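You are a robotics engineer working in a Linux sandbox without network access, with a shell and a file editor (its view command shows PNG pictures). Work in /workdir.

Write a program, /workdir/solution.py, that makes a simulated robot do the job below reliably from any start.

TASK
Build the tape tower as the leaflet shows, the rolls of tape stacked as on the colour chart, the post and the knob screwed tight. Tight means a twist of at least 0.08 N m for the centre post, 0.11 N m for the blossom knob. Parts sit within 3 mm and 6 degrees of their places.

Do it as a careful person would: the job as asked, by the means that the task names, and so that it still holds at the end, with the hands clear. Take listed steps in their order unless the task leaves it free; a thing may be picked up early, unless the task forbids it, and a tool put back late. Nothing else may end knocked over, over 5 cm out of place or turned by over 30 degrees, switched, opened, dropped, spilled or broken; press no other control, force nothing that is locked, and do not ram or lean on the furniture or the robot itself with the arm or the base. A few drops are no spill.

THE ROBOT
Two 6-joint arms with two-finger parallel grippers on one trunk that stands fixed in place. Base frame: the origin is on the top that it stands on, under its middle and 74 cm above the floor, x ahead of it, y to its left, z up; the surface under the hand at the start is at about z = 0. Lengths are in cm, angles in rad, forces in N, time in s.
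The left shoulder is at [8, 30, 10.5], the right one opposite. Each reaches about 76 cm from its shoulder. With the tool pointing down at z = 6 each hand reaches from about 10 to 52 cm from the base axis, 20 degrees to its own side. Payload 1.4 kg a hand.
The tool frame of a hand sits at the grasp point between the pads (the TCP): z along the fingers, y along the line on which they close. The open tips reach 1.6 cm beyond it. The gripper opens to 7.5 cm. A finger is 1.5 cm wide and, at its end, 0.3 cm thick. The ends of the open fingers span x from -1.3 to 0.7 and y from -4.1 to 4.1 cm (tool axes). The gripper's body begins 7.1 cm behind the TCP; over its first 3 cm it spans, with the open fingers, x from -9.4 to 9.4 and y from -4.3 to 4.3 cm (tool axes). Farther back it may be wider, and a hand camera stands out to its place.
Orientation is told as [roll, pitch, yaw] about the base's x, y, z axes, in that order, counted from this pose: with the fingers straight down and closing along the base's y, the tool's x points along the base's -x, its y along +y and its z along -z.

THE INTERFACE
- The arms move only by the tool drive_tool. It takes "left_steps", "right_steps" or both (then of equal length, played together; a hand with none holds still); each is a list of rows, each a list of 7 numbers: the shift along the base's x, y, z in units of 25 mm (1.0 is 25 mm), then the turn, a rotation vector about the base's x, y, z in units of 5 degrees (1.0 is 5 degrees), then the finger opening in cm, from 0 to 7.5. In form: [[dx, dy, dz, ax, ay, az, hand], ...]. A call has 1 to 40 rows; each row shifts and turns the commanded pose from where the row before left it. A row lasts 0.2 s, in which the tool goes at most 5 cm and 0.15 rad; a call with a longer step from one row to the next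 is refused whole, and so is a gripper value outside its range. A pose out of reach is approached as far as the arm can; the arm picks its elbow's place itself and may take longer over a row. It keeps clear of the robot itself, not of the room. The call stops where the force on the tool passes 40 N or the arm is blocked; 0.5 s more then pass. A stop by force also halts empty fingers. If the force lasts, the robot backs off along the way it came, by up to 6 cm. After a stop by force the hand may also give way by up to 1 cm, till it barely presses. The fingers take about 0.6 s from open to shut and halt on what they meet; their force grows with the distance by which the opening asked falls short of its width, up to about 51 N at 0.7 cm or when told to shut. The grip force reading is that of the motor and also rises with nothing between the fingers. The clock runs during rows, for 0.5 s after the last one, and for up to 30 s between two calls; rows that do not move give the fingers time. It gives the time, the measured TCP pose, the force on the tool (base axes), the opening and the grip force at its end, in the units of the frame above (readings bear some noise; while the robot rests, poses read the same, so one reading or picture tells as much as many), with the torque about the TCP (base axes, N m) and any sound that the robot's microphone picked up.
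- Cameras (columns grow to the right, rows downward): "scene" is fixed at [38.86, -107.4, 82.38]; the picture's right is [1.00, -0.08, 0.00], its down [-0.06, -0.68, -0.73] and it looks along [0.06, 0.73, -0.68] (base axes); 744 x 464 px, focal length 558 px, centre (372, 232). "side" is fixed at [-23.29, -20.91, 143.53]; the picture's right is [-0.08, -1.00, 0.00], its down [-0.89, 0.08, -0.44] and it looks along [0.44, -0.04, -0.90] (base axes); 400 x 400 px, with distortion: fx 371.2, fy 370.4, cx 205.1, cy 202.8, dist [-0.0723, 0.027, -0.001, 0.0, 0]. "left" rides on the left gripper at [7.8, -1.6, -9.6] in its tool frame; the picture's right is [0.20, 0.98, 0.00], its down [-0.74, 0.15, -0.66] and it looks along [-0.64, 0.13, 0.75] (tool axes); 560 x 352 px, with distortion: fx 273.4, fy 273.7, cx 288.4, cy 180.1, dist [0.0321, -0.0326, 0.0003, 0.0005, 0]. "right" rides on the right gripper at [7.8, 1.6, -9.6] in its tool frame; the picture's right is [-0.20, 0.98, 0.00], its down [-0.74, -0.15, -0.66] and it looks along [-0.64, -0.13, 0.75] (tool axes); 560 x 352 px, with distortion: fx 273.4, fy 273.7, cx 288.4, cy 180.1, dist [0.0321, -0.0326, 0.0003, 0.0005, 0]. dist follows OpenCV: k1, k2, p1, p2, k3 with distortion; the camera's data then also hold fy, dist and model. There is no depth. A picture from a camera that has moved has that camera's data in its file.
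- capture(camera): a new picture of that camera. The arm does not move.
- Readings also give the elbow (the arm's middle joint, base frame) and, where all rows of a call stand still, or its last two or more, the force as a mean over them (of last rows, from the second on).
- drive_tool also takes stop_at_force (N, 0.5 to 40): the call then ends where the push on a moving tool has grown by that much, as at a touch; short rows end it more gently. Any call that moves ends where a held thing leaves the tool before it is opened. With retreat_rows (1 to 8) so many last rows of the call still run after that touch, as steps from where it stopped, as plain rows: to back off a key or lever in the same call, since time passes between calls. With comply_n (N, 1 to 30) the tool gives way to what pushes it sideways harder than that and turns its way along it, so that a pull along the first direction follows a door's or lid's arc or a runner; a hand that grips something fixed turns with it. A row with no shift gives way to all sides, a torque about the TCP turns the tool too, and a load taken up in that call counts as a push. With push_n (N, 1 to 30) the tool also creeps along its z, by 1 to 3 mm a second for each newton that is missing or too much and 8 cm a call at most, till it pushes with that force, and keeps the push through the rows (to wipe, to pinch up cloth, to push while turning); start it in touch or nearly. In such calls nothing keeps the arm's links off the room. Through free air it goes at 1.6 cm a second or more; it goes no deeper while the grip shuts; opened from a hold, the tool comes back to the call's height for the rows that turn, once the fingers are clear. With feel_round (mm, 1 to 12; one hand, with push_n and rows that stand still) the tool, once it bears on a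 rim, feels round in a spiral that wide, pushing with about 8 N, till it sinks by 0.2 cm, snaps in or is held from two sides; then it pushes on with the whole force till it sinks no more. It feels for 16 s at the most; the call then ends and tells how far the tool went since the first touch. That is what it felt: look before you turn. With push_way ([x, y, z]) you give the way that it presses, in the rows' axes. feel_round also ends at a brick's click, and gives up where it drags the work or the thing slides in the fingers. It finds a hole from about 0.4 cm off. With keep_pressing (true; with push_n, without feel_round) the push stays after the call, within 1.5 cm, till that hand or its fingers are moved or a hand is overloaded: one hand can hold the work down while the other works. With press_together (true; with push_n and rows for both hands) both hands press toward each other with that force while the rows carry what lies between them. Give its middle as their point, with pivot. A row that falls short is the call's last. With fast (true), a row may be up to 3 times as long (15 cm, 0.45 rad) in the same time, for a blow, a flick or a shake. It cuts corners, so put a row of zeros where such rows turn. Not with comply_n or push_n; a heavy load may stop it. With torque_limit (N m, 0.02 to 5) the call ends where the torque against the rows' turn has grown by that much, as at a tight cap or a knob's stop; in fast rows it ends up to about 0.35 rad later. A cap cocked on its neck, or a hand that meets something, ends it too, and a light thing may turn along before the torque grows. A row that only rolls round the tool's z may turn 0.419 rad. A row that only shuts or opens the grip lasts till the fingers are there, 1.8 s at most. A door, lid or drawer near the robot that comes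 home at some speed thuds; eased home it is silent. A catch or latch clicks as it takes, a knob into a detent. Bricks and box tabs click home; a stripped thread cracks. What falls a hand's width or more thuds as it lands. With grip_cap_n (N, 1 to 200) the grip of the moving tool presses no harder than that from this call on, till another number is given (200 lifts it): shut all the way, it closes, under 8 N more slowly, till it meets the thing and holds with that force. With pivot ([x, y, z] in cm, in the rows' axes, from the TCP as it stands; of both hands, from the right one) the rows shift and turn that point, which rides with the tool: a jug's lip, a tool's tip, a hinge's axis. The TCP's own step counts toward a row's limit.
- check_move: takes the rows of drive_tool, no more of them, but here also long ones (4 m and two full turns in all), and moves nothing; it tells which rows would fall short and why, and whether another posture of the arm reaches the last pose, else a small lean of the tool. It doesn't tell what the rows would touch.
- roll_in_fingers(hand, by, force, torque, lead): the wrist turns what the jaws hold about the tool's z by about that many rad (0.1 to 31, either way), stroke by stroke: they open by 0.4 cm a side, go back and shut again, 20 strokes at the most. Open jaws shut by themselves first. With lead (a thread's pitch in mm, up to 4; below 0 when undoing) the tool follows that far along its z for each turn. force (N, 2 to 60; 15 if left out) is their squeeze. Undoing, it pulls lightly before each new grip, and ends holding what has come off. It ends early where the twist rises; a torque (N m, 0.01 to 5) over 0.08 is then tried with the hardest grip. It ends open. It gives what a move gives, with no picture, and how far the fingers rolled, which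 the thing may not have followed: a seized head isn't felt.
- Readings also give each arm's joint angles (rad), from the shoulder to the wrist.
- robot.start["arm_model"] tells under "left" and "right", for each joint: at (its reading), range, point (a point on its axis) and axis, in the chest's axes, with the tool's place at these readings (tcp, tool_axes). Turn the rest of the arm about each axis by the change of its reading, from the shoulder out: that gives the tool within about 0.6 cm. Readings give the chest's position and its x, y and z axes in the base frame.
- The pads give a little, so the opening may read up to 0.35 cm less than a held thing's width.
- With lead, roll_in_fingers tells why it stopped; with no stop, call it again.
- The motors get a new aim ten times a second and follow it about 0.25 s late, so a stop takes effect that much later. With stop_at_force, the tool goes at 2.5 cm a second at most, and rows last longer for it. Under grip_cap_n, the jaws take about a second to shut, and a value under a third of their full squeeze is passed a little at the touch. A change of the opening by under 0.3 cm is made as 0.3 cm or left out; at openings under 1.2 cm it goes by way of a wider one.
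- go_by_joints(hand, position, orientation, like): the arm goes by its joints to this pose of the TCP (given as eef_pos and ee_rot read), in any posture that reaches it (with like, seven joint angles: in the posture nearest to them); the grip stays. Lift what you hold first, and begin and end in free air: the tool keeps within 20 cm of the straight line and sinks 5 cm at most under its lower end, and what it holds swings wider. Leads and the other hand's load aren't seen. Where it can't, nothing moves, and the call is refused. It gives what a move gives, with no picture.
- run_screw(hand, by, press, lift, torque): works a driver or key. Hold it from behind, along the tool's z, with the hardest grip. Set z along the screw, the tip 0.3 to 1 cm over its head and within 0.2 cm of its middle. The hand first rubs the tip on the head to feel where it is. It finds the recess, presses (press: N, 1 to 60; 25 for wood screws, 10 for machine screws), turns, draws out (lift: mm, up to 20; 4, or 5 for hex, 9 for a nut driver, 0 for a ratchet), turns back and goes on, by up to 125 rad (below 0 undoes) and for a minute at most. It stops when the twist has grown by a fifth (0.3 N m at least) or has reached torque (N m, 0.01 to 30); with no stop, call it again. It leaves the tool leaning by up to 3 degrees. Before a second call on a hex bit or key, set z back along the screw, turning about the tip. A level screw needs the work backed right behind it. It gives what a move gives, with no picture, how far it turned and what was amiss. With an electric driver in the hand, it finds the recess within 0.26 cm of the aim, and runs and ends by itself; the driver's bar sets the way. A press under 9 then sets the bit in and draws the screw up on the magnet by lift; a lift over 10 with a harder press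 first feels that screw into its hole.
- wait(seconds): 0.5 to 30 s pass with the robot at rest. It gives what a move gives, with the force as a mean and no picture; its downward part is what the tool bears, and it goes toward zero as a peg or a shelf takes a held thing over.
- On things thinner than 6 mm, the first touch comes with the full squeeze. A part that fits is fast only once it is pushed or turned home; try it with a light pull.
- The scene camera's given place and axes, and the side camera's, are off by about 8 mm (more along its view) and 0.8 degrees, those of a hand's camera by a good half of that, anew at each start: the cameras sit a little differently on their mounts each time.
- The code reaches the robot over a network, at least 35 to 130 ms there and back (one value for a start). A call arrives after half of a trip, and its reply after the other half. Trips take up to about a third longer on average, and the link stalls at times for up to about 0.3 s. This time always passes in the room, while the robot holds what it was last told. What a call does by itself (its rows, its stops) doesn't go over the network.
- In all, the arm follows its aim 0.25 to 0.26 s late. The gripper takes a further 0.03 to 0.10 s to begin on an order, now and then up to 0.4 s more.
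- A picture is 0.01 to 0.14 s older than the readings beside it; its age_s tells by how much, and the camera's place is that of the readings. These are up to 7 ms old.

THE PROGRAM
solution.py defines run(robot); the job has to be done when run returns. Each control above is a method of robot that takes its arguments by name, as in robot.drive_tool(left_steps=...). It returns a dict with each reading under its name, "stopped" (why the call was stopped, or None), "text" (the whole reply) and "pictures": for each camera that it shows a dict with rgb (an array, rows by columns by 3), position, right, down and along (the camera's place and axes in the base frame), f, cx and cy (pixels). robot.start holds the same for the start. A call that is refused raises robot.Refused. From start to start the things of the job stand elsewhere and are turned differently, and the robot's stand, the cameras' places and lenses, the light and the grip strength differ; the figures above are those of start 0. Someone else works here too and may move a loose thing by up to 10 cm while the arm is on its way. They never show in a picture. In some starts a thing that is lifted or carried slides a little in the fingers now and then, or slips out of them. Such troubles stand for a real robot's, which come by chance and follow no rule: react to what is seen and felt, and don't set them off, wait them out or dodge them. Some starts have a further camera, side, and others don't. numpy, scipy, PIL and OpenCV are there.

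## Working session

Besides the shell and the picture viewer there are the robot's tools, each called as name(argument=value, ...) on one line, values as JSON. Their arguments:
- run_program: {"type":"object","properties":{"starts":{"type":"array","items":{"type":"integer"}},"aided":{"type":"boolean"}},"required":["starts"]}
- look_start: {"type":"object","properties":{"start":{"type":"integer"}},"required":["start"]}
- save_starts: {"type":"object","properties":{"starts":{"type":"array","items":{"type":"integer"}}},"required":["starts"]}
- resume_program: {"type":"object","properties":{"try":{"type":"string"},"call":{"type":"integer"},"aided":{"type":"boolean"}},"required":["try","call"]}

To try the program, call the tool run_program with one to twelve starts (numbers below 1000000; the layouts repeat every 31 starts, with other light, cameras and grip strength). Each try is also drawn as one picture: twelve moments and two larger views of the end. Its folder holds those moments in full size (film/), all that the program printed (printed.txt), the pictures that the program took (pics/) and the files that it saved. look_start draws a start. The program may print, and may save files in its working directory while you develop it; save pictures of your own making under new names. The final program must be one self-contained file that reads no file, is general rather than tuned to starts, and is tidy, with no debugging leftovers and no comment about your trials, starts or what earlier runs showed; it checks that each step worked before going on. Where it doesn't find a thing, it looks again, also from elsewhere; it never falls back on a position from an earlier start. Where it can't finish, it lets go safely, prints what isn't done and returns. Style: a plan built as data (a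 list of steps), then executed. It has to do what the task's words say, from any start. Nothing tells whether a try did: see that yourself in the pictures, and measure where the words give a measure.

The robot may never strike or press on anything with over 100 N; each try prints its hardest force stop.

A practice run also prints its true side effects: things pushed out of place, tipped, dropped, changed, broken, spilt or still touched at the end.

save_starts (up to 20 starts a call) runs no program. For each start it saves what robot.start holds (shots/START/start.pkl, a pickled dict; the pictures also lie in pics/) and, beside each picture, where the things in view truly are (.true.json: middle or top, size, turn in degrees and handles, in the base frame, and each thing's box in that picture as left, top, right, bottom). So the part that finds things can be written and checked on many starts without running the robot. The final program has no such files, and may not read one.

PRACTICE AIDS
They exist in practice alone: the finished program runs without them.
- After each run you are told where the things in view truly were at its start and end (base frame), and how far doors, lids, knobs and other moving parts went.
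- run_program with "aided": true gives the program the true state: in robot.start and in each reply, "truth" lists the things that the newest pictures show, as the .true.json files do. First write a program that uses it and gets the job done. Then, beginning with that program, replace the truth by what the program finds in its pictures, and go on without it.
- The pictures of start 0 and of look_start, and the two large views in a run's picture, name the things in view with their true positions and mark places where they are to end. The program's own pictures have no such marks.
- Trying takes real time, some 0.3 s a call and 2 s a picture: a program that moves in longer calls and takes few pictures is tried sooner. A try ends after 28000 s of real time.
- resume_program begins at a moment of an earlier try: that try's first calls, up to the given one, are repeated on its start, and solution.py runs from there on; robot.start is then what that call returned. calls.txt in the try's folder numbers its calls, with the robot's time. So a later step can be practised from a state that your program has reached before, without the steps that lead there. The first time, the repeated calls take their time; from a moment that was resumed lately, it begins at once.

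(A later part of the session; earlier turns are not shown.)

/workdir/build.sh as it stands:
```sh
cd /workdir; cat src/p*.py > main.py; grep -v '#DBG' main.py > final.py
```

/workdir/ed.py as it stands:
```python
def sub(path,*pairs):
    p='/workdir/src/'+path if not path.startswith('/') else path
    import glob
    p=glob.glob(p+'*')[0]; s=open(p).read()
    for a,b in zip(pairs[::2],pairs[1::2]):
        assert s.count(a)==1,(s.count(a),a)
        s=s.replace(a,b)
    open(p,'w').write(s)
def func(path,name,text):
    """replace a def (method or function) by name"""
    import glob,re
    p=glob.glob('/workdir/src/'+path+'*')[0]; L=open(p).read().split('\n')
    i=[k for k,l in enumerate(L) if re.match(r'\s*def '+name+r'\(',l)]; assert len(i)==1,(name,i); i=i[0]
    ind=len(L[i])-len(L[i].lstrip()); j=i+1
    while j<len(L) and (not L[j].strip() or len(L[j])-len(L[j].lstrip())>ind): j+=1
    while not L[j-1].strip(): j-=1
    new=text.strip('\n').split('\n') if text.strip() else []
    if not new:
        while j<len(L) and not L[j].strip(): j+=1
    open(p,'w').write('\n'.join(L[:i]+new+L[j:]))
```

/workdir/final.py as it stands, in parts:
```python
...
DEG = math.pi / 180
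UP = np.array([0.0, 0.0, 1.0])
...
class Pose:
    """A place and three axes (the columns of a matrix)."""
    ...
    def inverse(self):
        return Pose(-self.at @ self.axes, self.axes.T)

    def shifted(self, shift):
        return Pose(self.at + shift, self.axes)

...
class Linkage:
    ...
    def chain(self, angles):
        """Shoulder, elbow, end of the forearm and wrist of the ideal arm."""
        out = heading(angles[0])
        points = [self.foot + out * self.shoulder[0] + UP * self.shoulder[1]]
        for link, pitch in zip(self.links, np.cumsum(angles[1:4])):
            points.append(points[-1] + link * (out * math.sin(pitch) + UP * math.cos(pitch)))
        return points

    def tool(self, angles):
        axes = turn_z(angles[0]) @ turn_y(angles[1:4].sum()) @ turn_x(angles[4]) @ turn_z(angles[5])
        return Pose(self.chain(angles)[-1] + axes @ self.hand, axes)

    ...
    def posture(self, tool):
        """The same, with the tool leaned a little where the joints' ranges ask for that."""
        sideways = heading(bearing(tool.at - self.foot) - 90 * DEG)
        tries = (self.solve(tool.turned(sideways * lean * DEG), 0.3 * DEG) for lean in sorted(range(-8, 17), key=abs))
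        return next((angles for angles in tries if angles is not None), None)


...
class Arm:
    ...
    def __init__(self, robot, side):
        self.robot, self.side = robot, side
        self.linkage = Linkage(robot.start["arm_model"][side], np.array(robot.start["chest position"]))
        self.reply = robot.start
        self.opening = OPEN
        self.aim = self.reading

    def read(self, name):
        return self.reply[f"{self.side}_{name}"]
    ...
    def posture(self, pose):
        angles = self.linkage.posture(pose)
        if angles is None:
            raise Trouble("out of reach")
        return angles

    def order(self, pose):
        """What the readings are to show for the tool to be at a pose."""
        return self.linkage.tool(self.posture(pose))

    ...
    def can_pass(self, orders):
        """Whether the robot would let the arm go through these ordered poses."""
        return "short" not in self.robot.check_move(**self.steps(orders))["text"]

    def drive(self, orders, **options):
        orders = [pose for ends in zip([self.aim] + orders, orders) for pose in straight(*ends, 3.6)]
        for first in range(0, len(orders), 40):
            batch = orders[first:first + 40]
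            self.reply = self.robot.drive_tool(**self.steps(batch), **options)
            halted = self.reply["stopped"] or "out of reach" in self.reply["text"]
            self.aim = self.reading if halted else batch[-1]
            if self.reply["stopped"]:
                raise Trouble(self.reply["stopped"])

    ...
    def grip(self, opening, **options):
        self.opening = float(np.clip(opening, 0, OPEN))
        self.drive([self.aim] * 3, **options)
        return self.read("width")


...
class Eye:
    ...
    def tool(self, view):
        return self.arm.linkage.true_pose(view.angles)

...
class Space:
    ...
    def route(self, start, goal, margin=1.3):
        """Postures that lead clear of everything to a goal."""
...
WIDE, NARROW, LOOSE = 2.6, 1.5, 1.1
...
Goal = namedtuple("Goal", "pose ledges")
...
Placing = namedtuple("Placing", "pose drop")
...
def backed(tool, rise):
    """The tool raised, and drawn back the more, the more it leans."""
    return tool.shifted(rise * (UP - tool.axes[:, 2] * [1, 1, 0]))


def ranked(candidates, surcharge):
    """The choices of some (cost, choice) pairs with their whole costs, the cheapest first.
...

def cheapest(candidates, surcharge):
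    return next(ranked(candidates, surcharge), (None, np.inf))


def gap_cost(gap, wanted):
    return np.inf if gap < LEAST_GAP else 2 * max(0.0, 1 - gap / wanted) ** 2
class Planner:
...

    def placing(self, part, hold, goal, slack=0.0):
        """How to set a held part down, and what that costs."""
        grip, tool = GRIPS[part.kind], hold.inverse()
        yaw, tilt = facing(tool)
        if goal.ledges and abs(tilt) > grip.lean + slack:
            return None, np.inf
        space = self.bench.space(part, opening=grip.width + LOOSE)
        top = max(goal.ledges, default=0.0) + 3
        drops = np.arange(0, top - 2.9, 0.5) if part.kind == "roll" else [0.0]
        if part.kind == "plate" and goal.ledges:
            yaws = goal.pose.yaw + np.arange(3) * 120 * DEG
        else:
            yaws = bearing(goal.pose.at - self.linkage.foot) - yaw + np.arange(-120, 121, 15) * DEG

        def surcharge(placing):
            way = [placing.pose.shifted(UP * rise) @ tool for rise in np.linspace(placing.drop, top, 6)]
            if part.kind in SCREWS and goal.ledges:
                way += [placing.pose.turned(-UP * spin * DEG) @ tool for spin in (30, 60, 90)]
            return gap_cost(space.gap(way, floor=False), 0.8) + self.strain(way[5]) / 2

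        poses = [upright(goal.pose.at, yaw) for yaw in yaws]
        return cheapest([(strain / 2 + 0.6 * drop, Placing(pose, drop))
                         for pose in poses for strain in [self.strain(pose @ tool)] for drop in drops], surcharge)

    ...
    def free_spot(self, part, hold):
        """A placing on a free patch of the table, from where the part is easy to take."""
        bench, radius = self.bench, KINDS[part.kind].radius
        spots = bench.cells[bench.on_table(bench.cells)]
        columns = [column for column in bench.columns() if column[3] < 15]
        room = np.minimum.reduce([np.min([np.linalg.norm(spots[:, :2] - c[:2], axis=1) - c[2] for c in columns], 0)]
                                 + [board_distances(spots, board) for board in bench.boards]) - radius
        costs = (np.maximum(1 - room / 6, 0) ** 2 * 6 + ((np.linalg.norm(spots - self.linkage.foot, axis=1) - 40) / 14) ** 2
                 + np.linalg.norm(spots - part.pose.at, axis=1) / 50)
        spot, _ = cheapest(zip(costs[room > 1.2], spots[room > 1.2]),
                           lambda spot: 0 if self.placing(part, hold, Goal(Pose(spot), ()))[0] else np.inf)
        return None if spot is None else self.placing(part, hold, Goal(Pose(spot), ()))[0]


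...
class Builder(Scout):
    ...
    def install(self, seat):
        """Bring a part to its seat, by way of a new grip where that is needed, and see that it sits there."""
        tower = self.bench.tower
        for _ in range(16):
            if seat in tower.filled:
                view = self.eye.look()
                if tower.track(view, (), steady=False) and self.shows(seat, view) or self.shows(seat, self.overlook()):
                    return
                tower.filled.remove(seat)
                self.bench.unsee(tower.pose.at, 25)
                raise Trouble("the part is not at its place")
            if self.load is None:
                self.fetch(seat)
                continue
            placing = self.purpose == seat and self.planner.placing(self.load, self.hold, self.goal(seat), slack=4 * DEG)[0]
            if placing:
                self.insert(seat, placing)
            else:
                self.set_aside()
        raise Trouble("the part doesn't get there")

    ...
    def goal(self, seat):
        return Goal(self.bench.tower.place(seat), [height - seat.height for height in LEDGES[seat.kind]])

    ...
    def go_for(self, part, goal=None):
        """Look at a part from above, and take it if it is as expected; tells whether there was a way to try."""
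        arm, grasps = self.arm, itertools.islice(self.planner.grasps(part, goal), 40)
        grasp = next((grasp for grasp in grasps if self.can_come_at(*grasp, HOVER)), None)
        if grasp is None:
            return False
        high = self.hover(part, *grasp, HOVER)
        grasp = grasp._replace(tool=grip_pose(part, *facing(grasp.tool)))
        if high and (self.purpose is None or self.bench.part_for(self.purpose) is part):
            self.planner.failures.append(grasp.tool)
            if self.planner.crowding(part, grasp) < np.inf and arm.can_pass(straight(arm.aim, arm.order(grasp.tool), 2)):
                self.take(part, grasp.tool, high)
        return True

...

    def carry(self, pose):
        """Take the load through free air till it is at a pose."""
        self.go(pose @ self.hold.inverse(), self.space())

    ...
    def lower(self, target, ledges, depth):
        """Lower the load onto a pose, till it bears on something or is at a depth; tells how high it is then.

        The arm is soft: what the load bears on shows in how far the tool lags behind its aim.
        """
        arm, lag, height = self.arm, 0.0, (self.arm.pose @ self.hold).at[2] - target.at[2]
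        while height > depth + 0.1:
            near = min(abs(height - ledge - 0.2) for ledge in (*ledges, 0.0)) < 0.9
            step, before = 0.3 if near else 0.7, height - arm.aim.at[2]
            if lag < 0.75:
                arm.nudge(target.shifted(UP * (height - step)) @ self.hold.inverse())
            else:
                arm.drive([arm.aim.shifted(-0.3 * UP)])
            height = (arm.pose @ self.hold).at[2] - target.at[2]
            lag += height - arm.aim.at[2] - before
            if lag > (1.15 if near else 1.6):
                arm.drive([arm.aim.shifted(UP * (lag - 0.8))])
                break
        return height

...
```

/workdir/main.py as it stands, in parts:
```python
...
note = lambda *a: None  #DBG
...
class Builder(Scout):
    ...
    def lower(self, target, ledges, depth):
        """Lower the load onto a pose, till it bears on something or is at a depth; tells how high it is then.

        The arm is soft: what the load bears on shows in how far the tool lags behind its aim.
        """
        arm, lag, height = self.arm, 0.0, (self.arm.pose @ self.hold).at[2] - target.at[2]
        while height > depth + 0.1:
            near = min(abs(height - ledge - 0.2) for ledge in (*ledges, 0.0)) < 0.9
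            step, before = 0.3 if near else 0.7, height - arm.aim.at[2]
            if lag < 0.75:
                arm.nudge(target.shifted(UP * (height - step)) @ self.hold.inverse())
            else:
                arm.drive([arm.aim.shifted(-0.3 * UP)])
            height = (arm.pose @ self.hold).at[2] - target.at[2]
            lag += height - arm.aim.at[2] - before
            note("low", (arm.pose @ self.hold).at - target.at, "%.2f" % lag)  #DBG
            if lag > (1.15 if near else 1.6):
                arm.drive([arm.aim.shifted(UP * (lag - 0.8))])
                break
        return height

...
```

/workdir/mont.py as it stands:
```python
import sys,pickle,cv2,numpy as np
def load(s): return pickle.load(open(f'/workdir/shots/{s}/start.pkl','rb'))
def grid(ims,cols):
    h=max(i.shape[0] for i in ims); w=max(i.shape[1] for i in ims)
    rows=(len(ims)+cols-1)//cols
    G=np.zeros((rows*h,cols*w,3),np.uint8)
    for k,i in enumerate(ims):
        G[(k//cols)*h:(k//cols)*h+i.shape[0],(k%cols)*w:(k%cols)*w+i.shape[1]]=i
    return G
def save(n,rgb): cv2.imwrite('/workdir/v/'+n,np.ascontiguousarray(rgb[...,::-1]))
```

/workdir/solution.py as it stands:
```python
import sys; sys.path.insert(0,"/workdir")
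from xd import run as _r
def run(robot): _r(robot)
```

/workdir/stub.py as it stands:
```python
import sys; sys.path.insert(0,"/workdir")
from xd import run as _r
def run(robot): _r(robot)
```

```bash
cd /workdir && cat > /tmp/e.py <<'EOF'
from ed import *
sub('p3', '''            halted = self.reply["stopped"] or "out of reach" in self.reply["text"]
            self.aim = self.reading if halted else batch[-1]
''', '''            self.halted = bool(self.reply["stopped"]) or "out of reach" in self.reply["text"]
            self.aim = self.reading if self.halted else batch[-1]
''', '''        self.aim = self.reading

    def read(''', '''        self.aim, self.halted = self.reading, False

    def read(''')
sub('p8', '''        while height > depth + 0.1:
            near =''', '''        for _ in range(60):
            if height <= depth + 0.1:
                break
            near =''', '''            note("low", (arm.pose @ self.hold).at - target.at, "%.2f" % lag)  #DBG
''', '''            note("low", (arm.pose @ self.hold).at - target.at, "%.2f" % lag)  #DBG
            if arm.halted:
                break
''')
func('p8', 'can_come_at', '''
    def can_go(self, space, poses):
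        """Whether there is a way to the first of some poses, and the robot lets the tool go on through the others."""
        arm = self.arm
        try:
            way = space.route(arm.angles, arm.posture(poses[0]))
            return arm.can_pass([arm.linkage.tool(angles) for angles in way[::-4][::-1]] + [arm.order(pose) for pose in poses[1:]])
        except Trouble:
            return False

    def can_come_at(self, tool, opening, rise):
        self.arm.opening = opening
        return self.can_go(self.bench.space(opening=opening), [backed(tool, rise * share) for share in (1, 0.5, 0)])
''')
sub('p8', '''            placing = self.purpose == seat and self.planner.placing(self.load, self.hold, self.goal(seat), slack=4 * DEG)[0]
''', '''            placing = self.purpose == seat and self.choose_placing(self.goal(seat))
''')
sub('p8', '''    def carry(self, pose):''', '''    def choose_placing(self, goal):
        """The best way to set the load down, if possible one that the robot allows all the way; None if there is none."""
        def allowed(placing):
            return self.can_go(self.space(), [placing.pose.shifted(UP * rise) @ self.hold.inverse()
                                              for rise in (goal.ledges[0] + 3, placing.drop - 0.3)])

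        found = [placing for placing, _ in itertools.islice(self.planner.placings(self.load, self.hold, goal, 4 * DEG), 8)]
        return next(itertools.chain(filter(allowed, found), found), None)

    def carry(self, pose):''')
sub('p7', '''    def placing(self, part, hold, goal, slack=0.0):
        """How to set a held part down, and what that costs."""
''', '''    def placing(self, part, hold, goal):
        return next(self.placings(part, hold, goal), (None, np.inf))

    def placings(self, part, hold, goal, slack=0.0):
        """The ways to set a held part down with their costs, the best first."""
''', '''            return None, np.inf
        space = self.bench.space(part, opening=grip.width + LOOSE)''', '''            return iter(())
        space = self.bench.space(part, opening=grip.width + LOOSE)''',
'''        return cheapest([(strain / 2 + 0.6 * drop, Placing(pose, drop))
                         for pose in poses''', '''        return ranked([(strain / 2 + 0.6 * drop, Placing(pose, drop))
                       for pose in poses''')
sub('p7', '''def cheapest(candidates, surcharge):
    return next(ranked(candidates, surcharge), (None, np.inf))


''', '', '''        spot, _ = cheapest(zip(costs[room > 1.2], spots[room > 1.2]),
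                           lambda spot: 0 if self.placing(part, hold, Goal(Pose(spot), ()))[0] else np.inf)
        return None if spot is None else self.placing(part, hold, Goal(Pose(spot), ()))[0]''',
'''        placings = (self.placing(part, hold, Goal(Pose(spots[k]), ()))[0] for k in np.argsort(costs) if room[k] > 1.2)
        return next(filter(None, placings), None)''')
EOF
PYTHONPATH=/workdir python3 /tmp/e.py; sh build.sh; grep -n cheapest src/*; python3 -c "import final"; cp final.py solution.py; ls shots | head -50 | tr '\n' ' '; ls shots/9 shots/9/pics
```

```text
src/p7_plan.py:64:    """The choices of some (cost, choice) pairs with their whole costs, the cheapest first.
0 1 10 11 12 13 14 15 16 17 18 19 2 20 21 22 23 24 25 26 27 28 29 3 30 31 32 33 34 35 36 37 38 39 4 5 6 7 8 9 shots/9:
pics
start.pkl

shots/9/pics:
000_left.json
000_left.png
000_left.true.json
000_right.json
000_right.png
000_right.true.json
000_scene.json
000_scene.png
000_scene.true.json
000_side.json
000_side.png
000_side.true.json
```

run_program(starts=[31,38,39,41,42,43])

```text
start 31: the program ran to its end; ended at 1141 s after 1061 calls; force stops 0; side effects: none; picture: runs/038_start31/film.png
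truly, at the start (base frame, cm): wooden spindle middle [33.7, -1.7, 3.8], turned 128.0 degrees; wooden spindle middle [26.1, -18.8, 3.8], turned 13.0 degrees; wooden spindle middle [36.5, -9.5, 3.8], turned -79.0 degrees; red tape roll middle [16.6, 1.2, 0.8], turned -29.0 degrees; orange tape roll middle [47.9, -41.3, 0.8], turned 20.0 degrees; yellow tape roll middle [26.6, 18.9, 0.8], turned -113.0 degrees; white tape roll middle [24.3, -24.9, 0.8], turned -140.0 degrees; blue tape roll middle [65.6, -28.3, 0.8], turned 90.0 degrees; teal tape roll middle [26.2, 4.7, 0.8], turned -7.0 degrees; green tape roll middle [59.4, -16.7, 0.8], turned -130.0 degrees; grey tape roll middle [12.7, -5.6, 0.8], turned -140.0 degrees; black tape roll middle [25.3, -6.2, 0.8], turned 47.0 degrees; brown tape roll middle [41.1, -58.7, 0.8], turned -61.0 degrees; purple tape roll middle [47.3, -3.6, 0.8], turned 106.0 degrees; pink tape roll middle [43.3, -49.6, 0.8], turned 124.0 degrees; pink top plate middle [72.7, -39.1, 1.0], turned 45.0 degrees
truly, at the end (base frame, cm): wooden spindle middle [38.3, -25.2, 5.8], turned 89.0 degrees; wooden spindle middle [40.6, -17.2, 5.8], turned 33.0 degrees; wooden spindle middle [46.4, -23.2, 5.8], turned -104.0 degrees; red tape roll middle [40.7, -17.3, 2.8], turned -36.0 degrees; orange tape roll middle [40.6, -17.1, 4.3], turned 100.0 degrees; yellow tape roll middle [40.7, -17.3, 5.8], turned 50.0 degrees; white tape roll middle [40.6, -17.1, 7.3], turned -91.0 degrees; blue tape roll middle [46.3, -23.2, 2.8], turned 82.0 degrees; teal tape roll middle [46.4, -23.1, 4.3], turned -57.0 degrees; green tape roll middle [46.4, -23.1, 5.8], turned -136.0 degrees; grey tape roll middle [46.5, -23.1, 7.3], turned 154.0 degrees;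 black tape roll middle [38.2, -25.2, 2.8], turned 14.0 degrees; brown tape roll middle [38.2, -25.2, 4.3], turned 20.0 degrees; purple tape roll middle [38.2, -25.2, 5.8], turned 96.0 degrees; pink tape roll middle [38.4, -25.2, 7.3], turned 156.0 degrees; pink top plate middle [42.9, -22.2, 9.7], turned 74.0 degrees
The tape tower is built.

start 38: the program ran to its end; ended at 1165 s after 1077 calls; force stops 0; side effects: none; picture: runs/038_start38/film.png
truly, at the start (base frame, cm): wooden spindle middle [56.0, 22.8, 3.8], turned 52.0 degrees; wooden spindle middle [51.9, 16.5, 3.8], turned -94.0 degrees; wooden spindle middle [49.3, 25.5, 3.8], turned 160.0 degrees; red tape roll middle [43.1, 31.4, 0.8], turned 155.0 degrees; orange tape roll middle [23.4, -12.5, 0.8], turned -46.0 degrees; yellow tape roll middle [57.5, 39.8, 0.8], turned 22.0 degrees; white tape roll middle [3.1, 15.4, 0.8], turned -39.0 degrees; blue tape roll middle [16.7, -20.1, 0.8], turned 134.0 degrees; teal tape roll middle [30.0, 38.9, 0.8], turned 22.0 degrees; green tape roll middle [49.9, 7.8, 0.8], turned 68.0 degrees; grey tape roll middle [27.1, 26.0, 0.8], turned -122.0 degrees; black tape roll middle [54.3, 31.4, 0.8], turned 99.0 degrees; brown tape roll middle [17.4, 21.4, 0.8], turned 160.0 degrees; purple tape roll middle [72.9, 25.4, 0.8], turned 75.0 degrees; pink tape roll middle [40.2, -0.4, 0.8], turned 89.0 degrees; pink top plate middle [18.2, -3.6, 1.0], turned 48.0 degrees
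truly, at the end (base frame, cm): wooden spindle middle [33.4, 10.2, 5.8], turned 7.0 degrees; wooden spindle middle [39.3, 16.1, 5.8], turned -102.0 degrees; wooden spindle middle [31.3, 18.2, 5.8], turned 125.0 degrees; red tape roll middle [39.2, 16.1, 2.8], turned 130.0 degrees; orange tape roll middle [39.4, 16.1, 4.3], turned -1.0 degrees; yellow tape roll middle [39.3, 16.1, 5.8], turned -12.0 degrees; white tape roll middle [39.4, 16.1, 7.3], turned 11.0 degrees; blue tape roll middle [33.5, 10.3, 2.8], turned -33.0 degrees; teal tape roll middle [33.4, 10.1, 4.3], turned -50.0 degrees; green tape roll middle [33.4, 10.1, 5.8], turned 43.0 degrees; grey tape roll middle [33.4, 10.2, 7.3], turned 168.0 degrees; black tape roll middle [31.2, 18.2, 2.8], turned 71.0 degrees; brown tape roll middle [31.4, 18.2, 4.3], turned 144.0 degrees; purple tape roll middle [31.4, 18.2, 5.8], turned 53.0 degrees; pink tape roll middle [31.4, 18.3, 7.3], turned 105.0 degrees; pink top plate middle [35.9, 15.2, 9.7], turned 105.0 degrees
The tape tower is built.

start 39: the program ran to its end; ended at 1233 s after 1083 calls; force stops 0; side effects: none; picture: runs/038_start39/film.png
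truly, at the start (base frame, cm): wooden spindle middle [56.2, 46.8, 3.8], turned 160.0 degrees; wooden spindle middle [51.6, 28.0, 3.8], turned 141.0 degrees; wooden spindle middle [34.6, 31.5, 3.8], turned 93.0 degrees; red tape roll middle [37.0, 49.0, 0.8], turned -94.0 degrees; orange tape roll middle [14.3, 1.0, 0.8], turned -49.0 degrees; yellow tape roll middle [29.0, 26.1, 0.8], turned -52.0 degrees; white tape roll middle [13.9, 11.3, 0.8], turned 83.0 degrees; blue tape roll middle [1.2, 17.7, 0.8], turned 138.0 degrees; teal tape roll middle [17.3, 23.4, 0.8], turned -68.0 degrees; green tape roll middle [33.5, -0.4, 0.8], turned -37.0 degrees; grey tape roll middle [47.5, 34.2, 0.8], turned 158.0 degrees; black tape roll middle [62.6, 32.5, 0.8], turned 74.0 degrees; brown tape roll middle [9.4, -6.9, 0.8], turned -101.0 degrees; purple tape roll middle [41.4, 2.5, 0.8], turned -149.0 degrees; pink tape roll middle [48.2, 19.0, 0.8], turned 137.0 degrees; pink top plate middle [26.7, -10.4, 1.0], turned 45.0 degrees
truly, at the end (base frame, cm): wooden spindle middle [31.2, 18.3, 5.8], turned 117.0 degrees; wooden spindle middle [33.3, 10.2, 5.8], turned 92.0 degrees; wooden spindle middle [39.2, 16.1, 5.8], turned 67.0 degrees; red tape roll middle [39.2, 16.2, 2.8], turned -148.0 degrees; orange tape roll middle [39.2, 16.1, 4.3], turned 2.0 degrees; yellow tape roll middle [39.2, 16.0, 5.8], turned -34.0 degrees; white tape roll middle [39.2, 16.0, 7.3], turned 126.0 degrees; blue tape roll middle [33.5, 10.2, 2.8], turned 153.0 degrees; teal tape roll middle [33.3, 10.1, 4.3], turned -133.0 degrees; green tape roll middle [33.3, 10.2, 5.8], turned -40.0 degrees; grey tape roll middle [33.3, 10.1, 7.3], turned 101.0 degrees; black tape roll middle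 [31.1, 18.3, 2.8], turned 46.0 degrees; brown tape roll middle [31.1, 18.3, 4.3], turned -41.0 degrees; purple tape roll middle [31.1, 18.3, 5.8], turned -151.0 degrees; pink tape roll middle [31.3, 18.2, 7.3], turned 126.0 degrees; pink top plate middle [35.7, 15.2, 9.7], turned 105.0 degrees
Trouble while trying to stack the blue roll at the back right: the fingers closed to 0.0 cm
Trouble while trying to stack the black roll at the front: the tower doesn't show
The tape tower is built.

start 41: the program ran to its end; ended at 1225 s after 1054 calls; force stops 0; side effects: none; picture: runs/038_start41/film.png
truly, at the start (base frame, cm): wooden spindle middle [23.1, -24.5, 3.8], turned -113.0 degrees; wooden spindle middle [33.8, -2.8, 3.8], turned 114.0 degrees; wooden spindle middle [53.5, -8.5, 3.8], turned 87.0 degrees; red tape roll middle [28.2, -29.6, 0.8], turned 165.0 degrees; orange tape roll middle [41.4, -50.8, 0.8], turned -26.0 degrees; yellow tape roll middle [30.5, 9.7, 0.8], turned -131.0 degrees; white tape roll middle [36.9, -8.0, 0.8], turned 118.0 degrees; blue tape roll middle [58.1, -46.5, 0.8], turned -49.0 degrees; teal tape roll middle [38.4, -42.9, 0.8], turned 68.0 degrees; green tape roll middle [57.5, -20.1, 0.8], turned -52.0 degrees; grey tape roll middle [17.8, 0.7, 0.8], turned 69.0 degrees; black tape roll middle [24.3, -14.5, 0.8], turned -133.0 degrees; brown tape roll middle [44.7, -37.7, 0.8], turned -135.0 degrees; purple tape roll middle [12.8, 8.0, 0.8], turned 9.0 degrees; pink tape roll middle [66.9, -46.9, 0.8], turned 147.0 degrees; pink top plate middle [68.5, -29.3, 1.0], turned 139.0 degrees
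truly, at the end (base frame, cm): wooden spindle middle [40.5, -17.3, 5.8], turned -67.0 degrees; wooden spindle middle [46.4, -23.2, 5.8], turned 80.0 degrees; wooden spindle middle [38.4, -25.3, 5.8], turned 70.0 degrees; red tape roll middle [40.6, -17.1, 2.8], turned -127.0 degrees; orange tape roll middle [40.6, -17.2, 4.3], turned 56.0 degrees; yellow tape roll middle [40.6, -17.2, 5.8], turned -139.0 degrees; white tape roll middle [40.6, -17.2, 7.3], turned 132.0 degrees; blue tape roll middle [46.3, -23.1, 2.8], turned -35.0 degrees; teal tape roll middle [46.5, -23.1, 4.3], turned 100.0 degrees; green tape roll middle [46.5, -23.1, 5.8], turned -39.0 degrees; grey tape roll middle [46.5, -23.1, 7.3], turned 9.0 degrees; black tape roll middle [38.4, -25.2, 2.8], turned -151.0 degrees; brown tape roll middle [38.4, -25.2, 4.3], turned -100.0 degrees; purple tape roll middle [38.4, -25.2, 5.8], turned -48.0 degrees; pink tape roll middle [38.5, -25.2, 7.3], turned 172.0 degrees; pink top plate middle [41.4, -20.7, 9.7], turned -165.0 degrees
Trouble while trying to stack the black roll at the front: the tower doesn't show
The tape tower is built.

start 42: the program ran to its end; ended at 926 s after 829 calls; force stops 0; side effects: none; picture: runs/038_start42/film.png
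truly, at the start (base frame, cm): wooden spindle middle [58.1, -21.2, 3.8], turned 8.0 degrees; wooden spindle middle [32.3, -5.7, 3.8], turned -58.0 degrees; wooden spindle middle [31.1, 10.0, 3.8], turned 2.0 degrees; red tape roll middle [12.5, -14.1, 0.8], turned -154.0 degrees; orange tape roll middle [55.4, -42.3, 0.8], turned -113.0 degrees; yellow tape roll middle [29.7, 1.1, 0.8], turned -5.0 degrees; white tape roll middle [32.2, -34.4, 0.8], turned 12.0 degrees; blue tape roll middle [47.4, -36.8, 0.8], turned 127.0 degrees; teal tape roll middle [26.9, -19.1, 0.8], turned 56.0 degrees; green tape roll middle [47.9, -47.3, 0.8], turned -155.0 degrees; grey tape roll middle [43.9, -1.9, 0.8], turned -163.0 degrees; black tape roll middle [20.4, -11.9, 0.8], turned 121.0 degrees; brown tape roll middle [73.3, -39.4, 0.8], turned 52.0 degrees; purple tape roll middle [49.0, -10.7, 0.8], turned 114.0 degrees; pink tape roll middle [24.6, -27.6, 0.8], turned -141.0 degrees; pink top plate middle [66.1, -30.1, 1.0], turned -104.0 degrees
truly, at the end (base frame, cm): wooden spindle middle [38.3, -25.3, 5.8], turned 36.0 degrees; wooden spindle middle [46.4, -23.2, 5.8], turned -91.0 degrees; wooden spindle middle [40.5, -17.3, 5.8], turned -6.0 degrees; red tape roll middle [40.5, -17.2, 2.8], turned -145.0 degrees; orange tape roll middle [40.5, -17.2, 4.3], turned -36.0 degrees; yellow tape roll middle [40.5, -17.2, 5.8], turned -8.0 degrees; white tape roll middle [40.6, -17.2, 7.3], turned 78.0 degrees; blue tape roll middle [46.3, -23.2, 2.8], turned 148.0 degrees; teal tape roll middle [46.3, -23.3, 4.3], turned 37.0 degrees; green tape roll middle [46.5, -23.1, 5.8], turned -122.0 degrees; grey tape roll middle [46.5, -23.1, 7.3], turned 174.0 degrees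; black tape roll middle [38.4, -25.4, 2.8], turned 90.0 degrees; brown tape roll middle [38.3, -25.2, 4.3], turned 83.0 degrees; purple tape roll middle [38.4, -25.2, 5.8], turned 112.0 degrees; pink tape roll middle [38.4, -25.2, 7.3], turned -110.0 degrees; pink top plate middle [45.8, -41.7, 1.0], turned -106.0 degrees
Trouble while trying to put the top plate on: the tower doesn't show
Trouble while trying to put the top plate on: the tower doesn't show
Trouble while trying to put the top plate on: the tower doesn't show
Trouble while trying to put the top plate on: the tower doesn't show
Trouble while trying to put the top plate on: the tower doesn't show
Trouble while trying to put the top plate on: the tower doesn't show
Not done: put the top plate on
Not done: set the blossom knob on the post
Not done: screw the blossom knob tight
Not done: take the hand clear

start 43: the program ran to its end; ended at 796 s after 426 calls; force stops 0; side effects: none; picture: runs/038_start43/film.png
truly, at the start (base frame, cm): wooden spindle middle [23.7, -11.3, 3.8], turned 135.0 degrees; wooden spindle middle [17.2, -4.0, 3.8], turned -123.0 degrees; wooden spindle middle [1.7, -8.9, 3.8], turned -88.0 degrees; red tape roll middle [20.1, -19.7, 0.8], turned 120.0 degrees; orange tape roll middle [41.9, -35.9, 0.8], turned -37.0 degrees; yellow tape roll middle [41.6, -11.0, 0.8], turned -22.0 degrees; white tape roll middle [64.8, -49.6, 0.8], turned -68.0 degrees; blue tape roll middle [39.8, -43.7, 0.8], turned -165.0 degrees; teal tape roll middle [30.4, -37.2, 0.8], turned 161.0 degrees; green tape roll middle [48.7, -15.7, 0.8], turned 41.0 degrees; grey tape roll middle [32.6, 2.4, 0.8], turned 115.0 degrees; black tape roll middle [8.0, 10.5,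 0.8], turned -21.0 degrees; brown tape roll middle [33.5, -48.0, 0.8], turned 168.0 degrees; purple tape roll middle [13.9, 3.2, 0.8], turned -60.0 degrees; pink tape roll middle [67.7, -41.2, 0.8], turned -166.0 degrees; pink top plate middle [59.1, -29.6, 1.0], turned 127.0 degrees
truly, at the end (base frame, cm): wooden spindle middle [39.3, -23.2, 5.8], turned 102.0 degrees; wooden spindle middle [33.4, -17.3, 5.8], turned -149.0 degrees; wooden spindle middle [1.7, -8.9, 3.8], turned -88.0 degrees; red tape roll middle [20.1, -19.7, 0.8], turned 120.0 degrees; orange tape roll middle [41.9, -35.9, 0.8], turned -37.0 degrees; yellow tape roll middle [41.6, -11.0, 0.8], turned -22.0 degrees; white tape roll middle [64.8, -49.6, 0.8], turned -68.0 degrees; blue tape roll middle [39.8, -43.7, 0.8], turned -165.0 degrees; teal tape roll middle [30.4, -37.2, 0.8], turned 161.0 degrees; green tape roll middle [48.7, -15.7, 0.8], turned 41.0 degrees; grey tape roll middle [32.6, 2.4, 0.8], turned 115.0 degrees; black tape roll middle [8.0, 10.5, 0.8], turned -21.0 degrees; brown tape roll middle [33.5, -48.0, 0.8], turned 168.0 degrees; purple tape roll middle [13.9, 3.2, 0.8], turned -60.0 degrees; pink tape roll middle [67.7, -41.2, 0.8], turned -166.0 degrees; pink top plate middle [59.1, -29.6, 1.0], turned 127.0 degrees
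Trouble while trying to set a spindle on the front peg: the part is nowhere to be seen
Trouble while trying to set a spindle on the front peg: the part is nowhere to be seen
Trouble while trying to set a spindle on the front peg: the part is nowhere to be seen
Trouble while trying to set a spindle on the front peg: the part is nowhere to be seen
Trouble while trying to set a spindle on the front peg: the part is nowhere to be seen
Trouble while trying to set a spindle on the front peg: the part is nowhere to be seen
Not done: set a spindle on the front peg
Not done: stack the red roll at the back left
Not done: stack the orange roll at the back left
Not done: stack the yellow roll at the back left
Not done: stack the white roll at the back left
Not done: stack the blue roll at the back right
Not done: stack the teal roll at the back right
Not done: stack the green roll at the back right
Not done: stack the grey roll at the back right
Not done: stack the black roll at the front
Not done: stack the brown roll at the front
Not done: stack the purple roll at the front
Not done: stack the pink roll at the front
Not done: put the top plate on
Not done: set the blossom knob on the post
Not done: screw the blossom knob tight
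Not done: take the hand clear
```

```bash
cd /workdir && cp final.py fallback1.py && cp stub.py solution.py && cat rp.py t36.py
```

```text
"""rp.at(run, call): replay a run offline up to a call; gives the builder (made with the code of that run, recast to the present code)"""
import rig,importlib.util,sys,gc,numpy as np,main
np.set_printoptions(precision=2,suppress=True,linewidth=200)
def at(run,call,recast=True):
    r=rig.Tape(None,run,call); r.quiet=1
    spec=importlib.util.spec_from_file_location('old',rig.folder(run)+'/used.py'); old=importlib.util.module_from_spec(spec); sys.modules['old']=old; spec.loader.exec_module(old)
    got=[]; i0=old.Builder.__init__
    def init(s,*a): got.append(s); i0(s,*a)
    old.Builder.__init__=init
    try: old.run(r)
    except rig.End as e: assert 'over' in str(e),e
    if recast:
        for o in gc.get_objects():
            c=type(o)
            if getattr(c,'__module__','')=='old' and not isinstance(o,tuple) and hasattr(main,c.__name__): o.__class__=getattr(main,c.__name__)
    return got[-1]
import rp,sys; from main import *
from mont import save,grid
def overlay(view,pose,outline,scale=2,box=None):
    im=cv2.resize(view.rgb.astype(np.uint8),None,fx=scale,fy=scale,interpolation=cv2.INTER_CUBIC)
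    e=outline(pose.inverse().place(view.pose.at)); P=(view.project(pose.place(e.points))+.5)*scale-.5
    for x,y in P: cv2.circle(im,(int(x),int(y)),1,(0,0,255),-1)
    return im
if __name__=='__main__':
    B=rp.at(sys.argv[1],int(sys.argv[2])); v=B.eye.latest; b=B.bench; kind=sys.argv[3]
    known=b.loose(kind); print([p.pose.at for p in known],[g.at for g in first_guesses(v,kind)])
    g=known[0].pose; L=KINDS[kind]
    print('sight',b.in_sight(v.pose.at,g.at[None]+UP),'bare',v.bare(g.at+np.concatenate([circle(24)*(L.radius+o) for o in (1.4,2.2)])),'grain',v.grain(g.at))
    reach=float(np.clip(0.9/v.grain(g.at),6,12)); ims=[overlay(v,g,L.outline)[:400,200:900]]
    for h in (0,.3):
        f=fit([v],g,L.outline,freedom(1,h,yaw=.3),(),(reach,5,2.5,2)); print(f.pose.at-g.at,(f.pose.yaw-g.yaw)/DEG,f[1:]); ims.append(overlay(v,f.pose,L.outline)[:400,200:900])
    print(np.nanmedian(v.tones(f.pose.place(L.skin)),0)); save('a.png',grid(ims[:3:2],2))
```

run_program(starts=[42,43,45,46,47,50])

```text
start 42: the program ran to its end; ended at 1308 s after 1229 calls; force stops 0; side effects: none; picture: runs/039_start42/film.png
truly, at the start (base frame, cm): wooden spindle middle [58.1, -21.2, 3.8], turned 8.0 degrees; wooden spindle middle [32.3, -5.7, 3.8], turned -58.0 degrees; wooden spindle middle [31.1, 10.0, 3.8], turned 2.0 degrees; red tape roll middle [12.5, -14.1, 0.8], turned -154.0 degrees; orange tape roll middle [55.4, -42.3, 0.8], turned -113.0 degrees; yellow tape roll middle [29.7, 1.1, 0.8], turned -5.0 degrees; white tape roll middle [32.2, -34.4, 0.8], turned 12.0 degrees; blue tape roll middle [47.4, -36.8, 0.8], turned 127.0 degrees; teal tape roll middle [26.9, -19.1, 0.8], turned 56.0 degrees; green tape roll middle [47.9, -47.3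, 0.8], turned -155.0 degrees; grey tape roll middle [43.9, -1.9, 0.8], turned -163.0 degrees; black tape roll middle [20.4, -11.9, 0.8], turned 121.0 degrees; brown tape roll middle [73.3, -39.4, 0.8], turned 52.0 degrees; purple tape roll middle [49.0, -10.7, 0.8], turned 114.0 degrees; pink tape roll middle [24.6, -27.6, 0.8], turned -141.0 degrees; pink top plate middle [66.1, -30.1, 1.0], turned -104.0 degrees
truly, at the end (base frame, cm): wooden spindle middle [38.3, -25.3, 5.8], turned 21.0 degrees; wooden spindle middle [46.3, -23.2, 5.8], turned -92.0 degrees; wooden spindle middle [40.5, -17.3, 5.8], turned -5.0 degrees; red tape roll middle [40.6, -17.3, 2.8], turned -143.0 degrees; orange tape roll middle [40.5, -17.2, 4.3], turned -33.0 degrees; yellow tape roll middle [40.6, -17.3, 5.8], turned -8.0 degrees; white tape roll middle [40.6, -17.2, 7.3], turned 80.0 degrees; blue tape roll middle [46.3, -23.2, 2.8], turned 147.0 degrees; teal tape roll middle [46.3, -23.2, 4.3], turned 38.0 degrees; green tape roll middle [46.2, -23.2, 5.8], turned -122.0 degrees; grey tape roll middle [46.3, -23.2, 7.3], turned 169.0 degrees; black tape roll middle [38.2, -25.5, 2.8], turned 90.0 degrees; brown tape roll middle [38.4, -25.3, 4.3], turned 74.0 degrees; purple tape roll middle [38.5, -25.3, 5.8], turned 126.0 degrees; pink tape roll middle [38.4, -25.3, 7.3], turned -111.0 degrees; pink top plate middle [40.9, -22.8, 9.7], turned -45.0 degrees
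Trouble while trying to put the top plate on: the tower doesn't show
Trouble while trying to put the top plate on: the tower doesn't show
Trouble while trying to put the top plate on: the tower doesn't show
The tape tower is built.

start 43: the program ran to its end; ended at 815 s after 448 calls; force stops 0; side effects: none; picture: runs/039_start43/film.png
truly, at the start (base frame, cm): wooden spindle middle [23.7, -11.3, 3.8], turned 135.0 degrees; wooden spindle middle [17.2, -4.0, 3.8], turned -123.0 degrees; wooden spindle middle [1.7, -8.9, 3.8], turned -88.0 degrees; red tape roll middle [20.1, -19.7, 0.8], turned 120.0 degrees; orange tape roll middle [41.9, -35.9, 0.8], turned -37.0 degrees; yellow tape roll middle [41.6, -11.0, 0.8], turned -22.0 degrees; white tape roll middle [64.8, -49.6, 0.8], turned -68.0 degrees; blue tape roll middle [39.8, -43.7, 0.8], turned -165.0 degrees; teal tape roll middle [30.4, -37.2, 0.8], turned 161.0 degrees; green tape roll middle [48.7, -15.7, 0.8], turned 41.0 degrees; grey tape roll middle [32.6, 2.4, 0.8], turned 115.0 degrees; black tape roll middle [8.0, 10.5, 0.8], turned -21.0 degrees; brown tape roll middle [33.5, -48.0, 0.8], turned 168.0 degrees; purple tape roll middle [13.9, 3.2, 0.8], turned -60.0 degrees; pink tape roll middle [67.7, -41.2, 0.8], turned -166.0 degrees; pink top plate middle [59.1, -29.6, 1.0], turned 127.0 degrees
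truly, at the end (base frame, cm): wooden spindle middle [39.3, -23.2, 5.8], turned 101.0 degrees; wooden spindle middle [33.4, -17.3, 5.8], turned -148.0 degrees; wooden spindle middle [1.7, -8.9, 3.8], turned -88.0 degrees; red tape roll middle [20.1, -19.7, 0.8], turned 120.0 degrees; orange tape roll middle [41.9, -35.9, 0.8], turned -37.0 degrees; yellow tape roll middle [41.6, -11.0, 0.8], turned -22.0 degrees; white tape roll middle [64.8, -49.6, 0.8], turned -68.0 degrees; blue tape roll middle [39.8, -43.7, 0.8], turned -165.0 degrees; teal tape roll middle [30.4, -37.2, 0.8], turned 161.0 degrees; green tape roll middle [48.7, -15.7, 0.8], turned 41.0 degrees; grey tape roll middle [32.6, 2.4, 0.8], turned 115.0 degrees; black tape roll middle [8.0, 10.5, 0.8], turned -21.0 degrees; brown tape roll middle [33.5, -48.0, 0.8], turned 168.0 degrees; purple tape roll middle [13.9, 3.2, 0.8], turned -60.0 degrees; pink tape roll middle [67.7, -41.2, 0.8], turned -166.0 degrees; pink top plate middle [59.1, -29.6, 1.0], turned 127.0 degrees
Trouble while trying to set a spindle on the front peg: the part is nowhere to be seen
Trouble while trying to set a spindle on the front peg: the part is nowhere to be seen
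Trouble while trying to set a spindle on the front peg: the part is nowhere to be seen
Trouble while trying to set a spindle on the front peg: the part is nowhere to be seen
Trouble while trying to set a spindle on the front peg: the part is nowhere to be seen
Trouble while trying to set a spindle on the front peg: the part is nowhere to be seen
Not done: set a spindle on the front peg
Not done: stack the red roll at the back left
Not done: stack the orange roll at the back left
Not done: stack the yellow roll at the back left
Not done: stack the white roll at the back left
Not done: stack the blue roll at the back right
Not done: stack the teal roll at the back right
Not done: stack the green roll at the back right
Not done: stack the grey roll at the back right
Not done: stack the black roll at the front
Not done: stack the brown roll at the front
Not done: stack the purple roll at the front
Not done: stack the pink roll at the front
Not done: put the top plate on
Not done: set the blossom knob on the post
Not done: screw the blossom knob tight
Not done: take the hand clear

start 45: the program ran to its end; ended at 1283 s after 1111 calls; force stops 0; side effects: none; picture: runs/039_start45/film.png
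truly, at the start (base frame, cm): wooden spindle middle [34.4, 5.4, 3.8], turned -70.0 degrees; wooden spindle middle [59.2, -26.0, 3.8], turned -133.0 degrees; wooden spindle middle [23.4, -6.3, 3.8], turned -85.0 degrees; red tape roll middle [46.3, -4.0, 0.8], turned 0.0 degrees; orange tape roll middle [48.7, -51.5, 0.8], turned 34.0 degrees; yellow tape roll middle [30.3, -11.3, 0.8], turned 13.0 degrees; white tape roll middle [27.5, -25.4, 0.8], turned -31.0 degrees; blue tape roll middle [31.9, -36.6, 0.8], turned -14.0 degrees; teal tape roll middle [68.0, -24.0, 0.8], turned -46.0 degrees; green tape roll middle [57.3, -36.7, 0.8], turned 171.0 degrees; grey tape roll middle [17.6, -33.0, 0.8], turned 18.0 degrees; black tape roll middle [30.6, 17.0, 0.8], turned 171.0 degrees; brown tape roll middle [59.3, -48.9, 0.8], turned -9.0 degrees; purple tape roll middle [19.3, 8.0, 0.8], turned 93.0 degrees; pink tape roll middle [36.8, -6.6, 0.8], turned 114.0 degrees; pink top plate middle [72.0, -38.6, 1.0], turned 129.0 degrees
truly, at the end (base frame, cm): wooden spindle middle [38.3, -25.2, 5.8], turned -123.0 degrees; wooden spindle middle [46.3, -23.2, 5.8], turned -129.0 degrees; wooden spindle middle [40.5, -17.2, 5.8], turned -90.0 degrees; red tape roll middle [40.5, -17.2, 2.8], turned 31.0 degrees; orange tape roll middle [40.6, -17.0, 4.3], turned 124.0 degrees; yellow tape roll middle [40.6, -17.3, 5.8], turned 26.0 degrees; white tape roll middle [40.6, -17.1, 7.3], turned 6.0 degrees; blue tape roll middle [46.3, -23.1, 2.8], turned 8.0 degrees; teal tape roll middle [46.4, -23.1, 4.3], turned -45.0 degrees; green tape roll middle [46.4, -23.1, 5.8], turned -172.0 degrees; grey tape roll middle [46.5, -23.1, 7.3], turned 85.0 degrees; black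 tape roll middle [38.3, -25.3, 2.8], turned 86.0 degrees; brown tape roll middle [38.4, -25.2, 4.3], turned 19.0 degrees; purple tape roll middle [38.4, -25.1, 5.8], turned 46.0 degrees; pink tape roll middle [38.4, -25.1, 7.3], turned 86.0 degrees; pink top plate middle [41.5, -20.7, 9.7], turned -166.0 degrees
The tape tower is built.

start 46: the program ran to its end; ended at 1162 s after 1031 calls; force stops 0; side effects: none; picture: runs/039_start46/film.png
truly, at the start (base frame, cm): wooden spindle middle [22.0, -7.7, 3.8], turned -6.0 degrees; wooden spindle middle [12.4, 8.7, 3.8], turned -127.0 degrees; wooden spindle middle [30.7, -15.7, 3.8], turned -15.0 degrees; red tape roll middle [17.0, -26.1, 0.8], turned 36.0 degrees; orange tape roll middle [33.1, -61.2, 0.8], turned -37.0 degrees; yellow tape roll middle [14.1, -1.9, 0.8], turned 90.0 degrees; white tape roll middle [32.3, -48.7, 0.8], turned -34.0 degrees; blue tape roll middle [51.3, -29.8, 0.8], turned -94.0 degrees; teal tape roll middle [48.6, -19.4, 0.8], turned -116.0 degrees; green tape roll middle [49.4, -43.0, 0.8], turned 146.0 degrees; grey tape roll middle [39.2, -15.5, 0.8], turned 68.0 degrees; black tape roll middle [17.8, -42.6, 0.8], turned -142.0 degrees; brown tape roll middle [57.7, -52.5, 0.8], turned -97.0 degrees; purple tape roll middle [-2.9, -11.1, 0.8], turned -141.0 degrees; pink tape roll middle [26.6, -55.3, 0.8], turned -13.0 degrees; pink top plate middle [61.2, -36.7, 1.0], turned 127.0 degrees
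truly, at the end (base frame, cm): wooden spindle middle [39.3, -30.2, 5.8], turned -60.0 degrees; wooden spindle middle [31.2, -32.4, 5.8], turned 161.0 degrees; wooden spindle middle [33.4, -24.3, 5.8], turned -33.0 degrees; red tape roll middle [33.4, -24.3, 2.8], turned 119.0 degrees; orange tape roll middle [33.3, -24.2, 4.3], turned 68.0 degrees; yellow tape roll middle [33.5, -24.3, 5.8], turned 57.0 degrees; white tape roll middle [33.4, -24.3, 7.3], turned 43.0 degrees; blue tape roll middle [39.1, -30.2, 2.8], turned -79.0 degrees; teal tape roll middle [39.2, -30.2, 4.3], turned -131.0 degrees; green tape roll middle [39.3, -30.1, 5.8], turned 162.0 degrees; grey tape roll middle [39.4, -30.2, 7.3], turned 44.0 degrees; black tape roll middle [31.3, -32.3, 2.8], turned -42.0 degrees; brown tape roll middle [31.3, -32.3, 4.3], turned -65.0 degrees; purple tape roll middle [31.3, -32.5, 5.8], turned 123.0 degrees; pink tape roll middle [31.4, -32.4, 7.3], turned 46.0 degrees; pink top plate middle [34.3, -27.8, 9.7], turned -165.0 degrees
The tape tower is built.

start 47: the program ran to its end; ended at 1102 s after 1010 calls; force stops 0; side effects: none; picture: runs/039_start47/film.png
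truly, at the start (base frame, cm): wooden spindle middle [42.6, -1.2, 3.8], turned 144.0 degrees; wooden spindle middle [38.5, 5.6, 3.8], turned 123.0 degrees; wooden spindle middle [37.6, 14.4, 3.8], turned 90.0 degrees; red tape roll middle [15.2, 4.1, 0.8], turned -67.0 degrees; orange tape roll middle [29.2, -59.1, 0.8], turned 120.0 degrees; yellow tape roll middle [10.9, -4.7, 0.8], turned 156.0 degrees; white tape roll middle [45.9, -30.2, 0.8], turned -44.0 degrees; blue tape roll middle [15.2, -27.0, 0.8], turned 144.0 degrees; teal tape roll middle [34.8, -3.4, 0.8], turned 86.0 degrees; green tape roll middle [19.8, -54.4, 0.8], turned 65.0 degrees; grey tape roll middle [43.4, -7.2, 0.8], turned -103.0 degrees; black tape roll middle [45.6, 9.1, 0.8], turned -178.0 degrees; brown tape roll middle [24.7, -6.4, 0.8], turned -43.0 degrees; purple tape roll middle [44.9, -19.6, 0.8], turned -132.0 degrees; pink tape roll middle [22.4, -40.5, 0.8], turned -111.0 degrees; pink top plate middle [41.4, -45.2, 1.0], turned 97.0 degrees
truly, at the end (base frame, cm): wooden spindle middle [31.4, -15.9, 5.8], turned 134.0 degrees; wooden spindle middle [24.1, -20.0, 5.8], turned 104.0 degrees; wooden spindle middle [31.3, -24.2, 5.8], turned 17.0 degrees; red tape roll middle [31.4, -16.0, 2.8], turned -113.0 degrees; orange tape roll middle [31.4, -15.8, 4.3], turned -161.0 degrees; yellow tape roll middle [31.3, -15.8, 5.8], turned 106.0 degrees; white tape roll middle [31.3, -15.8, 7.3], turned -15.0 degrees; blue tape roll middle [31.4, -24.2, 2.8], turned 153.0 degrees; teal tape roll middle [31.5, -24.2, 4.3], turned 40.0 degrees; green tape roll middle [31.4, -24.2, 5.8], turned 122.0 degrees; grey tape roll middle [31.4, -24.3, 7.3], turned -137.0 degrees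; black tape roll middle [24.0, -20.1, 2.8], turned 150.0 degrees; brown tape roll middle [24.0, -19.9, 4.3], turned -81.0 degrees; purple tape roll middle [24.0, -20.0, 5.8], turned -133.0 degrees; pink tape roll middle [24.0, -20.0, 7.3], turned -50.0 degrees; pink top plate middle [29.5, -19.0, 9.7], turned 150.0 degrees
The tape tower is built.

start 50: the program ran to its end; ended at 862 s after 766 calls; force stops 0; side effects: none; picture: runs/039_start50/film.png
truly, at the start (base frame, cm): wooden spindle middle [44.7, -14.9, 3.8], turned 26.0 degrees; wooden spindle middle [29.0, -7.1, 3.8], turned 75.0 degrees; wooden spindle middle [18.8, 2.5, 3.8], turned -38.0 degrees; red tape roll middle [13.4, -9.6, 0.8], turned 140.0 degrees; orange tape roll middle [28.2, -61.2, 0.8], turned 68.0 degrees; yellow tape roll middle [32.8, -1.6, 0.8], turned 65.0 degrees; white tape roll middle [27.9, -41.5, 0.8], turned -69.0 degrees; blue tape roll middle [40.6, -59.9, 0.8], turned 1.0 degrees; teal tape roll middle [47.1, -23.6, 0.8], turned -65.0 degrees; green tape roll middle [49.5, -47.9, 0.8], turned -179.0 degrees; grey tape roll middle [18.2, -35.0, 0.8], turned -47.0 degrees; black tape roll middle [31.7, -14.3, 0.8], turned 71.0 degrees; brown tape roll middle [40.8, -48.8, 0.8], turned -134.0 degrees; purple tape roll middle [21.1, -8.4, 0.8], turned 131.0 degrees; pink tape roll middle [57.1, -57.9, 0.8], turned 134.0 degrees; pink top plate middle [57.8, -37.1, 1.0], turned 146.0 degrees
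truly, at the end (base frame, cm): wooden spindle middle [31.2, -32.4, 5.8], turned 15.0 degrees; wooden spindle middle [39.3, -30.2, 5.8], turned 30.0 degrees; wooden spindle middle [33.4, -24.3, 5.8], turned -95.0 degrees; red tape roll middle [33.4, -24.2, 2.8], turned 126.0 degrees; orange tape roll middle [33.5, -24.2, 4.3], turned -179.0 degrees; yellow tape roll middle [33.5, -24.2, 5.8], turned 74.0 degrees; white tape roll middle [33.6, -24.3, 7.3], turned 2.0 degrees; blue tape roll middle [39.4, -30.2, 2.8], turned 43.0 degrees; teal tape roll middle [39.3, -30.2, 4.3], turned -75.0 degrees; green tape roll middle [39.3, -30.2, 5.8], turned -156.0 degrees; grey tape roll middle [39.3, -30.2, 7.3], turned 20.0 degrees; black tape roll middle [31.4, -32.4, 2.8], turned 62.0 degrees; brown tape roll middle [31.3, -32.4, 4.3], turned -80.0 degrees; purple tape roll middle [31.3, -32.3, 5.8], turned 98.0 degrees; pink tape roll middle [31.4, -32.4, 7.3], turned 163.0 degrees; pink top plate middle [49.7, -40.6, 1.0], turned 152.0 degrees
Trouble while trying to put the top plate on: the tower doesn't show
Trouble while trying to put the top plate on: the tower doesn't show
Trouble while trying to put the top plate on: the tower doesn't show
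Trouble while trying to put the top plate on: the tower doesn't show
Trouble while trying to put the top plate on: the tower doesn't show
Trouble while trying to put the top plate on: the tower doesn't show
Not done: put the top plate on
Not done: set the blossom knob on the post
Not done: screw the blossom knob tight
Not done: take the hand clear
```

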